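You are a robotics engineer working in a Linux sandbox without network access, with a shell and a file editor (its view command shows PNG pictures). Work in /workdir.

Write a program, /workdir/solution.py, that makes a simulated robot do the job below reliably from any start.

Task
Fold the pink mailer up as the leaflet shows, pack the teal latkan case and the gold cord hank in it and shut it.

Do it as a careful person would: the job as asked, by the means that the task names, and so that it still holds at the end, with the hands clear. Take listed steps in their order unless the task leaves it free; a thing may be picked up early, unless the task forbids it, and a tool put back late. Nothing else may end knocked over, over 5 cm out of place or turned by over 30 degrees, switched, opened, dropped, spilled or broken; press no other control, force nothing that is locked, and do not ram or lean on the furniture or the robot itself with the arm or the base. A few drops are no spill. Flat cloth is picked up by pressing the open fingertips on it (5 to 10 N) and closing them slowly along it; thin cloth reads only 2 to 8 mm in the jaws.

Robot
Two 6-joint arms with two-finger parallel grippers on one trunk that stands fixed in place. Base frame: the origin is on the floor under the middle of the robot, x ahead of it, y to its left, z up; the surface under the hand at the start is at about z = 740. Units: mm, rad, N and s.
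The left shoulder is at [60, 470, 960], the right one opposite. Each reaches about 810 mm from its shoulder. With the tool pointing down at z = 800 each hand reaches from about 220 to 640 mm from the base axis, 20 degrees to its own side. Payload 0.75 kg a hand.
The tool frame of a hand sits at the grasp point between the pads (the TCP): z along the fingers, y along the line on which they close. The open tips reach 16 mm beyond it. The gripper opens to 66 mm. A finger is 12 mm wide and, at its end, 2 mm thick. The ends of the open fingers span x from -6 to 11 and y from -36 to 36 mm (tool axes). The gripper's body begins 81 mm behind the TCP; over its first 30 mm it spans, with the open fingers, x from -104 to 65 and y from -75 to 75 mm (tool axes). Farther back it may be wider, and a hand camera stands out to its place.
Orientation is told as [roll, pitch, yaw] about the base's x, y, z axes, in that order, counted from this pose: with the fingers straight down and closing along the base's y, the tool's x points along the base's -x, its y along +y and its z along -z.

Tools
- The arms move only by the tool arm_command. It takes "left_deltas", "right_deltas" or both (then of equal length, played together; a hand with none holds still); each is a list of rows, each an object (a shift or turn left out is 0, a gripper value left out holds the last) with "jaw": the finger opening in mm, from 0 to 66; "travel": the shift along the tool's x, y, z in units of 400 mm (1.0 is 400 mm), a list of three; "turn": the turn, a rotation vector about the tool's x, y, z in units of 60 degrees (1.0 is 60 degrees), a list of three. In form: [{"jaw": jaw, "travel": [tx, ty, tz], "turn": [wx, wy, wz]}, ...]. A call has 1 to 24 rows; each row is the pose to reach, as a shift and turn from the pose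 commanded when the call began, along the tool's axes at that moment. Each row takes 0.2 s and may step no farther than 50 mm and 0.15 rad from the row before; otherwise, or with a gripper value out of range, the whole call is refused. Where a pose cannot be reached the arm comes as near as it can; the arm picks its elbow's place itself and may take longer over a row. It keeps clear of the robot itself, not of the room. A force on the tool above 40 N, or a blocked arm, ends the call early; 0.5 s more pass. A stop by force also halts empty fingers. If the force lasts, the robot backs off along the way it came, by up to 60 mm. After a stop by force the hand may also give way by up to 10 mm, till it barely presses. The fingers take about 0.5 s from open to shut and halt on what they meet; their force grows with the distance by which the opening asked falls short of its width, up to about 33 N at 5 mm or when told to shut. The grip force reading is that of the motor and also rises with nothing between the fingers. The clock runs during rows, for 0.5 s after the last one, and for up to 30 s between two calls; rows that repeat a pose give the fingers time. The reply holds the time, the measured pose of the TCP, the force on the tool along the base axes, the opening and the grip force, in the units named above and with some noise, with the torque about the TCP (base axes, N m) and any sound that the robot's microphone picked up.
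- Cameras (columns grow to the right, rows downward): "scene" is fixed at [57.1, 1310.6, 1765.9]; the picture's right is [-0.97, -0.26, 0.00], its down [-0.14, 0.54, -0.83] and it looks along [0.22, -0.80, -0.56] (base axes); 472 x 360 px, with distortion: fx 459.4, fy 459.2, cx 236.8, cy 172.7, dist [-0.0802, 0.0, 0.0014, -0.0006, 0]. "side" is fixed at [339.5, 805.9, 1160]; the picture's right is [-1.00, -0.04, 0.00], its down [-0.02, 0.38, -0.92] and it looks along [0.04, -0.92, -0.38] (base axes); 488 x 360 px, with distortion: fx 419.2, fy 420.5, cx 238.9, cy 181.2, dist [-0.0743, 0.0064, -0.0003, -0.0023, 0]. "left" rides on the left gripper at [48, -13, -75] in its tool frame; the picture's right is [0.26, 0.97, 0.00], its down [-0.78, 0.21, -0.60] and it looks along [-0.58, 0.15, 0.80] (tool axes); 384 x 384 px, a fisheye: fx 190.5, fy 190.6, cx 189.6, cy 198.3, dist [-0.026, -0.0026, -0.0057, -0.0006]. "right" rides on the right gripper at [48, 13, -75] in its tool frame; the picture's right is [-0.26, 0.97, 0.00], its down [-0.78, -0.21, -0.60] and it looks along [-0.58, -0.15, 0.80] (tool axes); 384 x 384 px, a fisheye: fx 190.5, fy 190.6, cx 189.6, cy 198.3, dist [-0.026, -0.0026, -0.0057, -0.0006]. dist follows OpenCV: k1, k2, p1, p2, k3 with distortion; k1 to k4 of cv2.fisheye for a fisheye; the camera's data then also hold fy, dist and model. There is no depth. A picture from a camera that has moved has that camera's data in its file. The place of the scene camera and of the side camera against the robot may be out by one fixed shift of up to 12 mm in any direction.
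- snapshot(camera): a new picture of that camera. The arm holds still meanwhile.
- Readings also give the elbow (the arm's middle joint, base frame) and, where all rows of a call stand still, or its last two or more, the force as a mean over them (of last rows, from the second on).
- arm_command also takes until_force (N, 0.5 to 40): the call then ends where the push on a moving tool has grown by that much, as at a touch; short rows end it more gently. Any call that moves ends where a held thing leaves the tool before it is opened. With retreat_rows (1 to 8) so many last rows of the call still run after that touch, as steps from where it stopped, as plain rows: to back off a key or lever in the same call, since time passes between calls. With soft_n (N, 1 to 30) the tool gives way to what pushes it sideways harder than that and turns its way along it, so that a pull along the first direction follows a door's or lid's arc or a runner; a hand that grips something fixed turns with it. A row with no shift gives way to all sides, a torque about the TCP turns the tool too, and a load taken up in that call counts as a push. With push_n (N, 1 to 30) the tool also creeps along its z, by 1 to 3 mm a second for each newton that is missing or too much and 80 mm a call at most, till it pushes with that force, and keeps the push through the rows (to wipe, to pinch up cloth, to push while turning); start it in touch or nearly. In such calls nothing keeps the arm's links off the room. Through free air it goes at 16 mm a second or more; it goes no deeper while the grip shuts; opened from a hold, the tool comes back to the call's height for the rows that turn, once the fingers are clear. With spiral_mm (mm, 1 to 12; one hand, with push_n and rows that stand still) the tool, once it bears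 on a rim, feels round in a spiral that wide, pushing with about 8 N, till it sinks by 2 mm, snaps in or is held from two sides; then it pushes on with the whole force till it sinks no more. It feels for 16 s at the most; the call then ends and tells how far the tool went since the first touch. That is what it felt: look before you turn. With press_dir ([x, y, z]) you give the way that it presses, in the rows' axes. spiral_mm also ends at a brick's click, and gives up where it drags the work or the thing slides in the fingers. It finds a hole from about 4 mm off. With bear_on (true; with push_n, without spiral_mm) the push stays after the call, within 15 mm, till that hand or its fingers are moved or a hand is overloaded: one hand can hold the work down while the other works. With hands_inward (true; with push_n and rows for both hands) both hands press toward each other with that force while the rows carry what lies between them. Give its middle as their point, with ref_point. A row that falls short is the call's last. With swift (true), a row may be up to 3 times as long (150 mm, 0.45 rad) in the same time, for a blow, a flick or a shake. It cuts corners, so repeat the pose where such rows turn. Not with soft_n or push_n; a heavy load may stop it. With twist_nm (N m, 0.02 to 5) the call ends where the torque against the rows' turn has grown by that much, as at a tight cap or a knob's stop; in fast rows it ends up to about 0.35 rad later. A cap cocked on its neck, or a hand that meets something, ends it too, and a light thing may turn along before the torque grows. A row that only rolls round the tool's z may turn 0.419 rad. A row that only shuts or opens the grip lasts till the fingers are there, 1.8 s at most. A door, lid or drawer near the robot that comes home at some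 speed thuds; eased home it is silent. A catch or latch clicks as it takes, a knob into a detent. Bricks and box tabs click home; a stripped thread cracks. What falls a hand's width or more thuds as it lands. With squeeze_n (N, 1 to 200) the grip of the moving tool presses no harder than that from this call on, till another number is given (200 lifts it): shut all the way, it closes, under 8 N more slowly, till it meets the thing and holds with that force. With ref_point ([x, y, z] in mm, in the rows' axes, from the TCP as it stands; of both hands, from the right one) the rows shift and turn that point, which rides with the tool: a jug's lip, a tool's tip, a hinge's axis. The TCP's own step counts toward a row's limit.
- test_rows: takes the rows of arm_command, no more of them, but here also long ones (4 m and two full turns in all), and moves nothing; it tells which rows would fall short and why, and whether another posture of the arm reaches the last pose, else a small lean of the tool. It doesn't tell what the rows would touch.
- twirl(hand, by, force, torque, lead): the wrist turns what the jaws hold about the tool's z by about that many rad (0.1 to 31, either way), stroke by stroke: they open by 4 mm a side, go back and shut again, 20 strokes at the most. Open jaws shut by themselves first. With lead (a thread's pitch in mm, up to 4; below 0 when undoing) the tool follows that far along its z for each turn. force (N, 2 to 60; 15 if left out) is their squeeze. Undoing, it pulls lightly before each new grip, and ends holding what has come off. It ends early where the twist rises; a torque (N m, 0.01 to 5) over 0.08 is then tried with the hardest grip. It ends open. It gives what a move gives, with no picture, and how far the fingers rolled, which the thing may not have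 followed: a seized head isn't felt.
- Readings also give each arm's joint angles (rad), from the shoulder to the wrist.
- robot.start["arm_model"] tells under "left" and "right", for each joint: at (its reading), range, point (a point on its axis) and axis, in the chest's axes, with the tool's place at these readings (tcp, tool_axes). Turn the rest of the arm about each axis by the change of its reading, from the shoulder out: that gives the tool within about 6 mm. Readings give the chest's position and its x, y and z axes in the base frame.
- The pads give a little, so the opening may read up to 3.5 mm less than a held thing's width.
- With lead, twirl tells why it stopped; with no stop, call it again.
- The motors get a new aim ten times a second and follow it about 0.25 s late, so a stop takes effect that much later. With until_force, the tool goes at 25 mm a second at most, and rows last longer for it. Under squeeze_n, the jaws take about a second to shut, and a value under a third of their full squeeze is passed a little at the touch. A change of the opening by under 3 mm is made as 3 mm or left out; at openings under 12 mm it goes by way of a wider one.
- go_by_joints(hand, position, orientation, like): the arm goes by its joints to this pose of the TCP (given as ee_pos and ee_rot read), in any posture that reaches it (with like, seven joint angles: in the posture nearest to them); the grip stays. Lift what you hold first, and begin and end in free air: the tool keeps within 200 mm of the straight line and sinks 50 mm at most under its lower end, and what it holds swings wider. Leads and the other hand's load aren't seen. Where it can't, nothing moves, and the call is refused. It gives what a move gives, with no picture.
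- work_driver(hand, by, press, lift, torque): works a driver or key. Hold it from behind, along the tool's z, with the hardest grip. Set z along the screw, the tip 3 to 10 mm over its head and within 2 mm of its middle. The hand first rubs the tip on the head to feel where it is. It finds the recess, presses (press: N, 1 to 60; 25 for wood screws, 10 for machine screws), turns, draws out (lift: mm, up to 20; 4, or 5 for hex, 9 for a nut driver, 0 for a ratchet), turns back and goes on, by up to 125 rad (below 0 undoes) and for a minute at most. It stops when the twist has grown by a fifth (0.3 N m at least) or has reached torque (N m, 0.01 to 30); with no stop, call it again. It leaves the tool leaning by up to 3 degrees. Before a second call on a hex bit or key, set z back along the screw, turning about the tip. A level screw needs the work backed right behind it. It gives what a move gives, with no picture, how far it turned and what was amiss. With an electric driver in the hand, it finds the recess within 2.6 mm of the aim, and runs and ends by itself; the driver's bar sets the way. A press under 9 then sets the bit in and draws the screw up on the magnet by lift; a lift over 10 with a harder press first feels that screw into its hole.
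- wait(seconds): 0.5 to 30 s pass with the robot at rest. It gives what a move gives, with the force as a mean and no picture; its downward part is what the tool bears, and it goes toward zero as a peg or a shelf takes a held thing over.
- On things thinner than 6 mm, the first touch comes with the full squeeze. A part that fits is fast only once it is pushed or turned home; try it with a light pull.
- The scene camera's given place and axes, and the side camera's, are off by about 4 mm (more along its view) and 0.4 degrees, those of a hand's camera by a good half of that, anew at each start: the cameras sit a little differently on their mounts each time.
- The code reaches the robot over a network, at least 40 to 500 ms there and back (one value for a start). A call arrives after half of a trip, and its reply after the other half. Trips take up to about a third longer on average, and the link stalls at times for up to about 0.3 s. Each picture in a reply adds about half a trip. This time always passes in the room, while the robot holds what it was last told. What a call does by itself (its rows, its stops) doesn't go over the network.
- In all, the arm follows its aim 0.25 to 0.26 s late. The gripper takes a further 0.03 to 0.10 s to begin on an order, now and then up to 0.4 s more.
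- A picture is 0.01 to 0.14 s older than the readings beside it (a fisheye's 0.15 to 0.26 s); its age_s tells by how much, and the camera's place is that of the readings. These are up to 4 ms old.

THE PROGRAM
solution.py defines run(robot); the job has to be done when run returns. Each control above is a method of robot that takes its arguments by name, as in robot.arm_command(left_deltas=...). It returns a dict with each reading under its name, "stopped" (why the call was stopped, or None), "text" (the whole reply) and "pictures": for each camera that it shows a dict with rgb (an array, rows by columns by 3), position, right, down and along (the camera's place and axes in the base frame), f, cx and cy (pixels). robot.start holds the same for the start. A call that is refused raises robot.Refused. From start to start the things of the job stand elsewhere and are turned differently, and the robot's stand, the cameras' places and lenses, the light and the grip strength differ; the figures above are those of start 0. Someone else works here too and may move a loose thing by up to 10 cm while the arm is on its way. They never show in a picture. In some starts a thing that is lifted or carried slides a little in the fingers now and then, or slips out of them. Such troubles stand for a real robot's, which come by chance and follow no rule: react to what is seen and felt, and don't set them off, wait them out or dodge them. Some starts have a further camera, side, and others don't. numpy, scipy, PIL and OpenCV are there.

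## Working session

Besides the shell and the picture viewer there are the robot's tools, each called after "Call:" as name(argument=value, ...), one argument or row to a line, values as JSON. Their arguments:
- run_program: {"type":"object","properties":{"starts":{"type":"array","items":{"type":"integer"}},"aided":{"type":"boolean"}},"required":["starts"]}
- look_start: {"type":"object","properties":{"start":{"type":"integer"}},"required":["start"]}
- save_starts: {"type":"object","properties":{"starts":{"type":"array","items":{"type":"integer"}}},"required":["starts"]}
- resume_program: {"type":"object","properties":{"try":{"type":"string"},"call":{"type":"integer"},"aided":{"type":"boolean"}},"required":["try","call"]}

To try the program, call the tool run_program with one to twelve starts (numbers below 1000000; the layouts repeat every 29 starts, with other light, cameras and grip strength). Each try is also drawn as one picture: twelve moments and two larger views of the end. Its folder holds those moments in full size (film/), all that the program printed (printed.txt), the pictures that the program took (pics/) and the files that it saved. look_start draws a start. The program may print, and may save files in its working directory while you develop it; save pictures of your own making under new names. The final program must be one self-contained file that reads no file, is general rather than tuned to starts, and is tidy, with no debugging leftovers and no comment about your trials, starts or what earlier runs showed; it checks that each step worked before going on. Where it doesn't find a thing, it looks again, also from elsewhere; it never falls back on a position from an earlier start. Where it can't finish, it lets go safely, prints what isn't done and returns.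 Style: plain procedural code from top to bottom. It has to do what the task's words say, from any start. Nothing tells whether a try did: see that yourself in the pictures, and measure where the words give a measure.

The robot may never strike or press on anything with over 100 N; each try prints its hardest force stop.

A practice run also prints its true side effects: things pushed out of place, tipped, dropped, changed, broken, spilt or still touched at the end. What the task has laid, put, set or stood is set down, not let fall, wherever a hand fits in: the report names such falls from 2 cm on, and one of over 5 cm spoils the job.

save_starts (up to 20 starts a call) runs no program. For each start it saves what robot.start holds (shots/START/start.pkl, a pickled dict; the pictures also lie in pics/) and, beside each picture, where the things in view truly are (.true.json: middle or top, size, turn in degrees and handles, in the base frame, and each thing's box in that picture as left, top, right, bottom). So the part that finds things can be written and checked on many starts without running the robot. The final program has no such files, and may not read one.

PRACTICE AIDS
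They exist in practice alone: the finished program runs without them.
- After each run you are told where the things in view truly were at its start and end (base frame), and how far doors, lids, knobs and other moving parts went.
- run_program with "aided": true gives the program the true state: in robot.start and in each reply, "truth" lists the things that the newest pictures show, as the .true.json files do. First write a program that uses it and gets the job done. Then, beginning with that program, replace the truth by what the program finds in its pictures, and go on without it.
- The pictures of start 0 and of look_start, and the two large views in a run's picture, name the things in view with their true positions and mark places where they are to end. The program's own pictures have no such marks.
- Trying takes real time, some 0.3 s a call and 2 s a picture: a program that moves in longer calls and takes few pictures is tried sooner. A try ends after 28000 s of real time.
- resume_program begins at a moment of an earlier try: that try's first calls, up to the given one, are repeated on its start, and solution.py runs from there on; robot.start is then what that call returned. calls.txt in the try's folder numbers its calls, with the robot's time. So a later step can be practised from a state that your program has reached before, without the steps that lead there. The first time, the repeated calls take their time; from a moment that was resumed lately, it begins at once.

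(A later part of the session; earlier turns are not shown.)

```bash
cd /workdir && cat solution.py && wc -l src/*.py && cat src/motion.py src/dev.py
```

```text
import sys; sys.path.insert(0,'/workdir/src')
from fold import *
def run(robot):
    resume(robot,'039',162); s=1; P=wall_pose
    mv(s,P(-2,42,-10,0,f=0),P(-2,44,0,17,f=0),P(-2,47,8,19,f=0),P(-2,47,8,19,f=0)); rep('open',(s,0))
    mv(s,*[P(-2,47,8,j,f=0) for j in (10,0,0,0)]); rep('clamp',(s,0)); F=24
    for lv in (5,0,-5,-10,-15,-20,-25):
        mv(s,P(-1,47,lv,0,(4,-F),0)); rep(f'lean{lv} F{F:.0f}',(s,0)); F=min(F+8,F+.8*(31-W['read']['left_force'][2]))
        if W.get('clicks',0): break
   61 src/calib.py
  120 src/dev.py
   87 src/fold.py
   26 src/kin.py
   74 src/model.py
   72 src/motion.py
  440 total
import re
import numpy as np
from kin import *
HANDS=('left','right'); SIDE={'left':1,'right':-1}
SAG=np.array([0,18,5.5,0,.5,0])/1000; DRAG=np.array([4.5,16,11.5,7,7,6])/1000
SOFT=np.array([6,3.7,3.6,13,5,31])/1e6
W={}; CHECK=[None]
class Stopped(Exception): pass
def log3(R): return Rot.from_matrix(R).as_rotvec()
def joints(h): return np.array(W['read'][h+'_joint angles'])[J6]
def begin(robot):
    W.update(robot=robot,read=robot.start)
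    for h in HANDS:
        a=mkarm(robot.start,h); W[h]=a
        a.update(off=np.zeros(6),q=a['at'].copy(),way=np.zeros(6),cmd=fk(a,a['at']),jaw=66.,bias=np.zeros(6))
def where(h): return fk(W[h],joints(h)+W[h]['off'])
def aim(h): return fk(W[h],W[h]['q']+W[h]['off'])
def home(h,p,R):
    a=W[h]; q,e=ik(a,np.array(p,float),R,a['q']); 
    r=W['robot'].go_by_joints(hand=h,position=[float(x) for x in p],orientation=[float(x) for x in Rot.from_matrix(R@R0.T).as_euler('xyz')]); W['read']=r
    a.update(q=q,cmd=(np.array(p,float),R),way=np.zeros(6))
def rows_for(h,path):
    a=W[h]; out=[]
    for p,R,jaw,F in path:
        q,e=ik(a,p,R,a['q']+a['off']); q=q-a['off']
        if e>1e-3 or (q<a['rng'][:,0]+.02).any() or (q>a['rng'][:,1]-.02).any() or q[2]<.3: raise RuntimeError(f'{h} cannot reach {p.round()} {q.round(2)} {e}')
        bend=SOFT*(F@fk(a,q,True)[2][:3]); a['way']=np.clip(a['way']+(q+bend-a['q']-a.get('bend',0))/.002,-1,1); a.update(q=q,bend=bend,push=F)
        if jaw is not None: a['jaw']=jaw
        out.append((*fk(a,q+bend-SAG-a['bias']+DRAG*a['way']),a['jaw']))
    return out
def play(paths,**kw):
    n=max(len(p) for p in paths.values())
    if W.get('check'): CHECK[0](paths)
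    C={h:rows_for(h,list(p)+[p[-1]]*(n-len(p))) for h,p in paths.items()}
    # split steps that are too long
    last={h:W[h]['cmd'] for h in C}; D={h:[] for h in C}
    for i in range(n):
        k=int(max(max(np.linalg.norm(C[h][i][0]-last[h][0])/48,np.linalg.norm(log3(last[h][1].T@C[h][i][1]))/.145) for h in C))+1
        for h in C:
            p,R,j=C[h][i]; p0,Ra=last[h][:2]
            D[h]+=[(p0+(p-p0)*(m+1)/k,Ra@rv(log3(Ra.T@R)*(m+1)/k),j) for m in range(k)]; last[h]=(p,R)
    n=len(next(iter(D.values()))); i=0
    while i<n:
        size=-(-(n-i)//-(-(n-i)//24)); arg={}
        for h in D:
            p0,Ra=W[h]['cmd']
            arg[h+'_deltas']=[dict(jaw=float(j),travel=(Ra.T@(p-p0)/400).tolist(),turn=(log3(Ra.T@R)/(np.pi/3)).tolist()) for p,R,j in D[h][i:i+size]]
            W[h]['cmd']=D[h][i:i+size][-1][:2]
        r=W['robot'].arm_command(**arg,**kw); W['read']=r
        if r['stopped']:
            print('STOPPED',r['stopped'])
            for h in D: W[h]['cmd']=pose(r,h)
            if 'left the tool' in r['stopped']:
                i+=max(int(re.search(r'row (\d+)',r['stopped'])[1])-2,0); continue
            for h in D: W[h].update(q=joints(h)+SAG,push=np.zeros(3),bend=0)
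            raise Stopped(r['stopped'])
        i+=size
    return r
def route(h,pts,step=25,turn=.1):
    """pts: list of (p,R[,jaw[,step]])"""
    p0,Ra=aim(h); out=[]; F0=W[h].get('push',np.zeros(3))
    for w in pts:
        p,R=np.array(w[0],float),w[1]; jaw=w[2] if len(w)>2 else None; st=w[3] if len(w)>3 else step
        F=w[4] if len(w)>4 else np.zeros(3)
        r=log3(Ra.T@R); k=int(max(np.linalg.norm(p-p0)/st,np.linalg.norm(r)/turn,np.linalg.norm(F-F0)/6))+1
        out+=[(p0+(p-p0)*(i+1)/k,Ra@rv(r*(i+1)/k),jaw,F0+(F-F0)*(i+1)/k) for i in range(k)]; p0,Ra,F0=p,R,F
    return out
def go(h,*pts,step=25,**kw): return play({h:route(h,pts,step)},**kw)
def both(L,Rr,step=25,**kw): return play({'left':route('left',L,step),'right':route('right',Rr,step)},**kw)
def snap(c):
    r=W['robot'].snapshot(camera=c); W['truth']=r.get('truth'); return r['pictures'][c]
def deg(*e): return eul(np.radians(e))
import pickle,os
from calib import *
np.set_printoptions(precision=1,suppress=True,linewidth=200)
SHORT={'front wall':'front','back wall':'back','lid':'lid','tuck flap':'tuck'}
for s,k in (('left','L'),('right','R')):
    for a,b in (('front ear','fear'),('back ear','bear'),('outer wall','outer'),('wall top','top'),('inner wall','inner'),('lid wing','wing')): SHORT[s+' '+a]=b+k
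def tru(r=None):
    t=(r or W['read']).get('truth') or []; t=t['things'] if isinstance(t,dict) else t
    return {x['name']:x for x in t}
def tbox(r=None):
    T=tru(r); m=T['pink mailer']; y=np.radians(m['yaw']+90); A=[];Bb=[]
    for n,p in (('left outer wall',(0,93.3)),('right outer wall',(0,-93.3)),('front wall',(-56.5,0)),('back wall',(56.5,0))):
        if 'pink mailer '+n in T: A.append(p);Bb.append(T['pink mailer '+n]['pivot'][:2])
    if len(A)==4:
        A=np.array(A);Bb=np.array(Bb); c=Bb.mean(0); Bb=Bb-c; y2=np.arctan2((A[:,0]*Bb[:,1]-A[:,1]*Bb[:,0]).sum(),(A*Bb).sum()); return np.r_[c,y2]
    return np.array([m['centre'][0],m['centre'][1],y])
def tang(r=None):
    W.setdefault('tang',{}).update({SHORT[n[12:]]:t['now'] for n,t in tru(r).items() if 'now' in t and n[12:] in SHORT}); return W['tang']
def tlocate():
    if isinstance(W['robot'].r,Fake): return
    W['box'][:3]=tbox()+W['delta']
def B(u,v,z=0):
    o,R=boxframe(W['box']); return o+R@np.array([u,v,z-1.3])
def inbox(p):
    o,R=boxframe(W['box']); return R.T@(p-o)+[0,0,1.3]
def tip(f,jaw): return np.array([2.5,f*jaw/2,17.])
def T(s,u,v,z,lu=0,lv=0,spin=0,jaw=0,f=0,step=25,push=(0,0,0)):
    """tool pose of the hand on side s, given for the left side and mirrored"""
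    R=boxframe(W['box'])[1]@rv(np.radians([-lv*s,lu,0]))@rv([0,0,np.radians(spin*s)])@R0
    return (B(u,v*s,z)-R@tip(f*s,jaw),R,jaw,step,boxframe(W['box'])[1]@(np.array(push)*[1,s,1]))
HAND={1:'left',-1:'right'}
def mv(s,*pts,**kw): return go(HAND[s],*[T(s,*p) for p in pts],**kw)
def mv2(L,Rr=None,**kw): return both([T(1,*p) for p in L],[T(-1,*p) for p in (Rr or L)],**kw)
def rep(tag,*hs):
    if isinstance(W['robot'].r,Fake): return print('#',W['robot'].n,tag,end='; ')
    mark(); r=W['read']; s=f'#{W["robot"].n} {tag}:'
    for sd,f in hs:
        h=HAND[sd]; p,R=where(h); j=r[h+'_grip_width']; s+=f' {h[0]} tip{inbox(p+R@tip(f*sd,j))} e{p-aim(h)[0]} F{np.array(r[h+"_force"])} j{j}'
    m=tru().get('pink mailer'); A={k:round(v) for k,v in tang().items()}; a=' '.join(f'{k}={v}' for k,v in sorted(A.items()) if v!=W.get('said',{}).get(k,0))
    if m: b=tbox(); s+=f' box({b[0]:.0f},{b[1]:.0f},{np.degrees(b[2]):.1f})'+(f' z{m["centre"][2]:.0f} tilt{m.get("tilt")}' if m.get('tilt') or m['centre'][2]>742.5 else '')
    print(s,a,W.pop('heard','')); W['said']=A
class Counted:
    def __init__(s,r,n): s.r=r; s.n=n; s.start=r.start; s.Refused=r.Refused
    def __getattr__(s,k):
        def f(**kw):
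            r=getattr(s.r,k)(**kw); s.n+=1
            if 'left_ee_pos' in r: W['read']=r
            for l in r['text'].split('\n'):
                if any(w in l for w in ('sound','heard','short','click','thud','reach','near')): W['heard']=W.get('heard','')+f' [{s.n}: {l[:150]}]'
            W['clicks']=W.get('clicks',0)+sum(l.count('click') for l in r['text'].split('\n') if l.startswith('heard'))
            W['last']=r; mark()
            return r
        return f
def devbegin(robot): begin(Counted(robot,0)); W['check']=True
def resume(robot,run,n):
    import glob
    W.update(pickle.load(open(glob.glob(f'/workdir/runs/{run}*')[0]+f'/st/{n}.pkl','rb'))); W['robot']=Counted(robot,n); W['check']=True
def mark():
    os.makedirs('st',exist_ok=True); pickle.dump({k:v for k,v in W.items() if k not in('robot','last')},open(f'st/{W["robot"].n}.pkl','wb'))
def shot(*cams):
    for c in cams:
        cam=snap(c); os.makedirs('shots',exist_ok=True)
        pickle.dump(dict(cam=cam,name=c,q=joints(c) if c in HANDS else None,ang=dict(tang()),box=W['box'].copy(),tbox=tbox(),truth=tru(),W={k:W[k] for k in ('left','right','delta')},read=W['read']),open(f'shots/{W["robot"].n}.pkl','wb'))
# ---- clearance checker
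def hand_boxes(jaw):
    Bx=[('rail',(-30,30),(-75,75),(-112,-81)),('d405',(-104,-30),(-24,24),(-135,-83)),('eye',(30,65),(-13-14,13+14),(-95,-68)),('motor',(-35,35),(-35,35),(-235,-112))]
    for s in (1,-1):
        for x,y,z in (((-27,32),(5,27),(-81,-45)),((-20,18),(3,23),(-45,-25))): Bx.append(('fing',x,tuple(sorted(s*(jaw/2+np.array(y)))),z))
    return [b[0] for b in Bx],np.array([b[1:] for b in Bx],float)
def cloud(Bx):
    P=[]
    for b in Bx:
        g=np.stack(np.meshgrid(*[np.linspace(a,c,int((c-a)/18)+2) for a,c in b]),-1).reshape(-1,3); P.append(g)
    return np.vstack(P)
def bdist(P,Bx):
    d=np.abs(P[:,None]-Bx.mean(2))-(Bx[:,:,1]-Bx[:,:,0])/2
    return np.linalg.norm(np.maximum(d,0),axis=2)+np.minimum(d.max(2),0)
def panel_points():
    out={}
    for n,p in PANELS.items():
        Q=p['poly']; lo,hi=Q.min(0),Q.max(0); G=[(u,v,0) for u in np.arange(lo[0],hi[0],14) for v in np.arange(lo[1],hi[1],14) if cv2.pointPolygonTest(Q[:,:2].astype(np.float32),(u,v),False)>=0]
        out[n]=np.vstack([G]+[np.linspace(a,b,int(np.linalg.norm(b-a)/10)+2) for a,b in zip(Q,np.roll(Q,-1,0))])
    return out
PP=panel_points()
def check(paths):
    n=max(len(p) for p in paths.values()); worst={}; q={h:W[h]['q']+W[h]['off'] for h in HANDS}; jaw={h:W[h]['jaw'] for h in HANDS}
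    PX=None
    if 'box' in W:
        F=frames({**tang(),**W.get('assume',{})}); o,RB=boxframe(W['box']); PX=np.vstack([o+(PP[k]@F[k][0].T+F[k][1])@RB.T for k in PP]); PN=[k for k in PP for _ in PP[k]]
    def note(k,d,i):
        if d<worst.get(k,(1e9,))[0]: worst[k]=(round(float(d),2 if 'q4' in k else None),i)
    for i in range(n):
        S={}
        for h in HANDS:
            if h in paths:
                p,R,j=paths[h][min(i,len(paths[h])-1)][:3]; jaw[h]=jaw[h] if j is None else j; q[h],e=ik(W[h],p,R,q[h]); note(h[0]+' q4',abs(q[h][4]),i)
            else: p,R=aim(h)
            S[h]=(p,R,*hand_boxes(jaw[h]))
        if i%2 and i<n-1: continue
        for h in paths:
            p,R,N,Bx=S[h]; C=p+cloud(Bx)@R.T; note(h[0]+' table',C[:,2].min()-740,i); note(h[0]+' platform',np.maximum(C[:,0]-180,C[:,2]-833).min(),i)
            p2,R2,N2,B2=S[HANDS[1-HANDS.index(h)]]; D=bdist((C-p2)@R2,B2); note('hands '+N2[D.min(0).argmin()],D.min(),i)
            if PX is not None:
                D=bdist((PX-p)@R,Bx); a,b=np.unravel_index(D.argmin(),D.shape); note(f'{h[0]} {N[b]}-{PN[a]}',D.min(),i)
    bad={k:v for k,v in worst.items() if v[0]<(.3 if 'q4' in k else 12 if 'hands' in k else 1 if 'fing' in k else 6)}
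    if bad: print(f'\n   near at #{W["robot"].n+1} of {n} rows:',bad)
CHECK[0]=check
class Fake:
    """kinematic stand-in for dry runs"""
    Refused=Exception
    def __init__(s,start): s.start=start
    def arm_command(s,**kw):
        r=dict(W['read']); r['stopped']=None; r['text']=''
        for h in HANDS:
            q=np.zeros(7); q[J6]=W[h]['q']; r[h+'_joint angles']=q; r[h+'_grip_width']=W[h]['jaw']
        return r
    def wait(s,**kw): return s.arm_command()
    def snapshot(s,camera): return dict(s.arm_command(),pictures={camera:None})
def assume(**k):
    if isinstance(W['robot'].r,Fake): W['assume']={**W.get('assume',{}),**k}
```

```bash
cd /workdir && cat src/fold.py src/kin.py
```

```text
from dev import *
def cs(a): return np.array([np.cos(np.radians(a)),np.sin(np.radians(a))])
def drag(goal,u=0,v=110,lv=15,spin=0,lu=0):
    mv2([(u,v,100,lu,lv,spin,0),(u,v,7,lu,lv,spin,0),(u,v,-.5,lu,lv,spin,0,0,4)])
    b0=W['box'].copy(); L=[];Rr=[]
    for t in np.linspace(0,1,12)[1:]:
        W['box'][:3]=b0[:3]+t*(np.array(goal)-b0[:3]); L.append(T(1,u,v,-.5,lu,lv,spin,0,0,15)); Rr.append(T(-1,u,v,-.5,lu,lv,spin,0,0,15))
    both(L,Rr)
    mv2([(u,v,100,lu,lv,spin,0)]); tlocate(); rep('dragged')
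def hold(s,u,v,lu=0,lv=20,spin=0,push=(0,0,-16)):
    mv(s,(u,v,100,lu,lv,spin,0),(u,v,9,lu,lv,spin,0),(u,v,2.8,lu,lv,spin,0,0,4),(u,v,2.8,lu,lv,spin,0,0,4,push)); W['held']=(u,v,100,lu,lv,spin,0)
    rep('hold',(s,0))
def unhold(s): mv(s,W['held'][:2]+(5,)+W['held'][3:],W['held'],(0,150,110,0,15,W['held'][5],0))
def park(s,*spins): mv(s,*[(15,150,125,0,15,sp,0) for sp in spins or (0,)])
def flap_pose(u,v,out,side=0,lu=0):
    c,n=cs(out)
    return lambda xz,lv=12,st=6,j=30,F=(0,0): (u-n*xz[0],v+c*xz[0],xz[1]+1.4,-n*(lv-4)+lu,c*lv+side,out,j,1,st,(-n*F[0],c*F[0],F[1]))
def lift_edge(s,name,P,L,first,N=7,jaw=30):
    for k in (1,1.3,1.6):
        mv(s,P((L+10,100),12,25,jaw),P((L+10,6),12,25,jaw),P((L+10,-1.4),12,4,jaw,(0,-2)),P((L-2,-1.4),12,5,jaw,(-3,-2)),P((L-2,-1.4),12,5,jaw,(-N*k,-1))); rep('push',(s,1),(-s,0))
        mv(s,*[P((L-2)*cs(a)-[0,1.4],12,8,jaw,-N*k*np.interp(a,[10,45],[1,.5])*cs(a)+N/6*cs(a+90)) for a in (1,2.5,4,6,8,*range(11,first+1,4))]); rep('lifted',(s,1),(-s,0))
        mv(s,*[P((L+14)*cs(a),12,12,jaw) for a in np.linspace(first-10,8,5)]); tlocate(); rep('free'); shot(HAND[s])
        if isinstance(W['robot'].r,Fake) or tang()[name]>10: break
def sweep(P,L,last,d,jaw=30,lean=28,force=2):
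    path=[]
    for a in range(8,last+1,4):
        xz=L*cs(a)-d*cs(max(a,72)); path.append(P((xz[0],max(xz[1],1) if a<90 else xz[1]),np.interp(a,[72,150],[12,lean]),8,np.interp(a,[60,110],[jaw,30]),force*np.interp(a,[15,40,90,180],[0,.6,1,1.6])*cs(a+90)))
    return path
def overfold(s,P,L,last,dwell=0,jaw=30,lean=28):
    path=sweep(P,L,last,.28*L,jaw,lean)
    mv(s,*path[::2],path[-1]); rep('over',(s,1),(-s,0))
    if dwell: W['robot'].wait(seconds=dwell)
    mv(s,*[p[:8]+(14,) for p in path[:16:-4]],P((L+4)*cs(65),12,14),P((L*.6,100),12,25)); tlocate(); rep('free'); shot(HAND[s])
def crease(s,name,u,v,out,L,first,last,dwell=0):
    P=flap_pose(u,v,out); lift_edge(s,name,P,L,first); overfold(s,P,L,last,dwell)
def ear_grip(s,a,jaw,back=0,step=8,push=(0,0,0)):
    """pose that grips the back ear while the back wall stands at a degrees"""
    RB=boxframe(W['box'])[1]; Q=rv([0,-np.radians(a),0])@rv([-s*np.radians(12),0,0])
    R=RB@Q@rv([0,np.radians(W['grip'][0]),0])@rv([0,0,W['grip'][1]*s])@R0
    return (B(56.5,s*90,1.4)+RB@Q@[38,0,32]+RB@[-.35*back,0,back],R,jaw,step,RB@push)
def raise_back(s,a0,a1,rel=38,spin=0):
    h=HAND[s]; W['grip']=(rel,np.radians(spin))
    go(h,ear_grip(s,a0,56,70,25),ear_grip(s,a0,56,0,15)); go(h,ear_grip(s,a0,0)); rep('gripped',(s,0))
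    go(h,*[ear_grip(s,a,0) for a in np.linspace(a0,a1,12)]); rep('raised',(s,0),(-s,0))
def leave_back(s,a1,a0):
    h=HAND[s]
    if a0!=a1: go(h,*[ear_grip(s,a,0) for a in np.linspace(a1,a0,6)])
    go(h,ear_grip(s,a0,56)); go(h,ear_grip(s,a0,56,70,25)); tlocate(); rep('left')
def front_ear(s,dwell=3):
    def P(a,r=33,z=44,j=56,st=9): return (-62+r*cs(a)[1],90+r*cs(a)[0],z,-8,10,90,j,-1,st)
    mv(s,P(-32,38,110,56,25),P(-32,38,44,56,20),*[P(a) for a in range(-15,46,15)]); rep('45',(s,-1),(-s,0))
    mv(s,*[P(a) for a in range(60,141,15)]); rep('pushed',(s,-1),(-s,0))
    mv(s,*[(-62+j/2*k,62,44,-8,10,90,j,-1,6) for j,k in ((44,.75),(32,.8),(20,.9),(10,1),(0,1),(0,1))]); rep('pinched',(s,0))
    W['robot'].wait(seconds=dwell)
    mv(s,(-62+15,62,44,-8,10,90,30,-1,6)); mv(s,*[P(a,st=14) for a in range(135,59,-25)],P(60,36,110,56,25)); tlocate(); rep('free'); shot(HAND[s])
def stand_side(s,u=0,lu=0,top=74,dwell=6):
    k='RL'[s>0]; P=flap_pose(u,160,0,0,lu/4); lift_edge(s,'inner'+k,P,63,60,8)
    path=sweep(P,63,76,24); mv(s,*path[::2],path[-1]); g=path[-1]; assume(**{'inner'+k:78})
    mv(s,*[g[:6]+(j,)+g[7:9] for j in (22,14,6,0,0,0)]); rep('gripped',(s,0))
    def G(a,jaw=0,out=0,F=1):
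        t=a/top; lv=12-36*t; xz=69*cs(a+1)+(37+out)*cs(90-lv)
        return (u,93.3+xz[0],xz[1]+1.4,lu*min(1,.25+1.5*t),lv,0,jaw,0,8+out,(0,*(F*(2.5*cs(a+90)-4*t*cs(a)))))
    mv(s,*[G(a) for a in np.linspace(0,top,12)]); rep('raised',(s,0),(-s,0)); shot('side'); assume(**{'inner'+k:40,'outer'+k:40})
    W['robot'].wait(seconds=dwell)
    mv(s,*[G(a,0,0,0) for a in np.linspace(top,42,5)],G(42,36,0,0),G(42,36,45,0)); tlocate(); rep('free'); shot(HAND[s])
def wall_pose(v,z,lv,jaw,F=(0,0),f=1,st=6): return (-30,93.3+v,z,np.interp(lv,[5,20],[-12,-8]),lv,0,jaw,f,st,(0,*F))
def roll_side(s,a0):
    P=wall_pose; C=69*cs(a0+1)+[0,1.4]
    mv(s,P(*C+[50,70],45,50,f=-1,st=25),P(*C+[40,36],45,50,f=-1,st=20),*[P(*C+40*cs(b),45,50,f=-1,st=8) for b in range(70,156,12)]); rep('straddle',(s,1))
    mv(s,*[P(*np.interp(a,[a0,90],[56,46])*cs(a)+2*cs(a-90),45,50,(-3*(a-a0)/(90-a0),0)) for a in np.linspace(a0,90,12)]); rep('upright',(s,1))
    mv(s,*[P(-1,z,lv,j,(-f,-F)) for z,lv,j,f,F in ((44,50,44,3,0),(40,54,34,3,0),(35,56,30,3,10))]); rep('touch',(s,1))
def press_top(s,dwell=10):
    P=wall_pose
    mv(s,*[P(-1,34,lv,j,(-6,-F)) for lv,j,F in ((53,26,20),(50,22,28),(45,19,30))]); rep('press',(s,1))
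    mv(s,P(-1,34,40,16,(-6,-30))); W['robot'].wait(seconds=dwell); rep('pressed',(s,1))
    mv(s,*[P(-1,z,lv,j,(-2,-F)) for z,lv,j,F in ((36,40,28,10),(38,36,32,0),(39,28,28,0),(40,20,23,0),(40,14,19,0))]); rep('rolled',(s,1))
def click_side(s):
    P=wall_pose; n=W.get('clicks',0)
    mv(s,*[P(-2,40,14,j,f=0) for j in (10,0,0,0)]); rep('clamp',(s,0))
    for lv,F in ((9,12),(4,18),(-2,20),(-9,22),(-16,22),(-22,22)):
        mv(s,P(-1,39,lv,0,(5*(lv<6),-F),0)); rep(f'lean{lv}',(s,0))
        if W.get('clicks',0)>n: break
    else: W['robot'].wait(seconds=8); rep('dwell',(s,0))
    return W.get('clicks',0)>n or isinstance(W['robot'].r,Fake)
def hold_wall(s,push=18):
    P=wall_pose
    mv(s,P(-2,42,0,0,f=0),P(-2,42,0,20,f=0),P(-2,42,0,20,f=0),P(-2,42,12,20,f=0)); mv(s,*[P(-2,42,12,j,f=0) for j in (10,0,0)],P(-2,41,8,0,(0,-push),0)); rep('holds wall',(s,0))
import numpy as np
from scipy.spatial.transform import Rotation as Rot
R0=np.diag([-1.,1,-1])
def rv(w): return Rot.from_rotvec(w).as_matrix()
def eul(e): return Rot.from_euler('xyz',e).as_matrix()@R0
def pose(r,h): return np.array(r[h+'_ee_pos']), eul(r[h+'_ee_rot'])
J6=[0,1,3,4,5,6]
def mkarm(start,h):
    m=start['arm_model'][h]; c=np.array([0,0,960.])
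    ax=np.array(m['axis'])[J6]; ax/=np.linalg.norm(ax,axis=1,keepdims=True)
    return dict(at=np.array(m['at'])[J6],pt=np.array(m['point'])[J6]+c,ax=ax,tcp=np.array(m['tcp'])+c,R=Rot.from_matrix(np.array(m['tool_axes']).T).as_matrix(),rng=np.array(m['range'])[J6])
def fk(a,q,jac=False):
    R=np.eye(3); t=np.zeros(3); A=[];P=[]
    for j in range(6):
        A.append(R@a['ax'][j]); P.append(R@a['pt'][j]+t)
        Q=rv(a['ax'][j]*(q[j]-a['at'][j])); t=t+R@(a['pt'][j]-Q@a['pt'][j]); R=R@Q
    p=R@a['tcp']+t
    if not jac: return p,R@a['R']
    A=np.array(A); return p,R@a['R'],np.vstack([np.cross(A,p-np.array(P)).T,A.T])
def ik(a,p,R,q):
    q=np.array(q,float)
    for i in range(50):
        p1,R1,J=fk(a,q,True); e=np.r_[(p-p1)/300,Rot.from_matrix(R@R1.T).as_rotvec()]; J[:3]/=300
        if np.abs(e).max()<1e-6: break
        d=np.linalg.solve(J.T@J+1e-5*np.eye(6),J.T@e); q+=d*min(1,0.3/np.abs(d).max())
    return q,np.abs(e).max()
```

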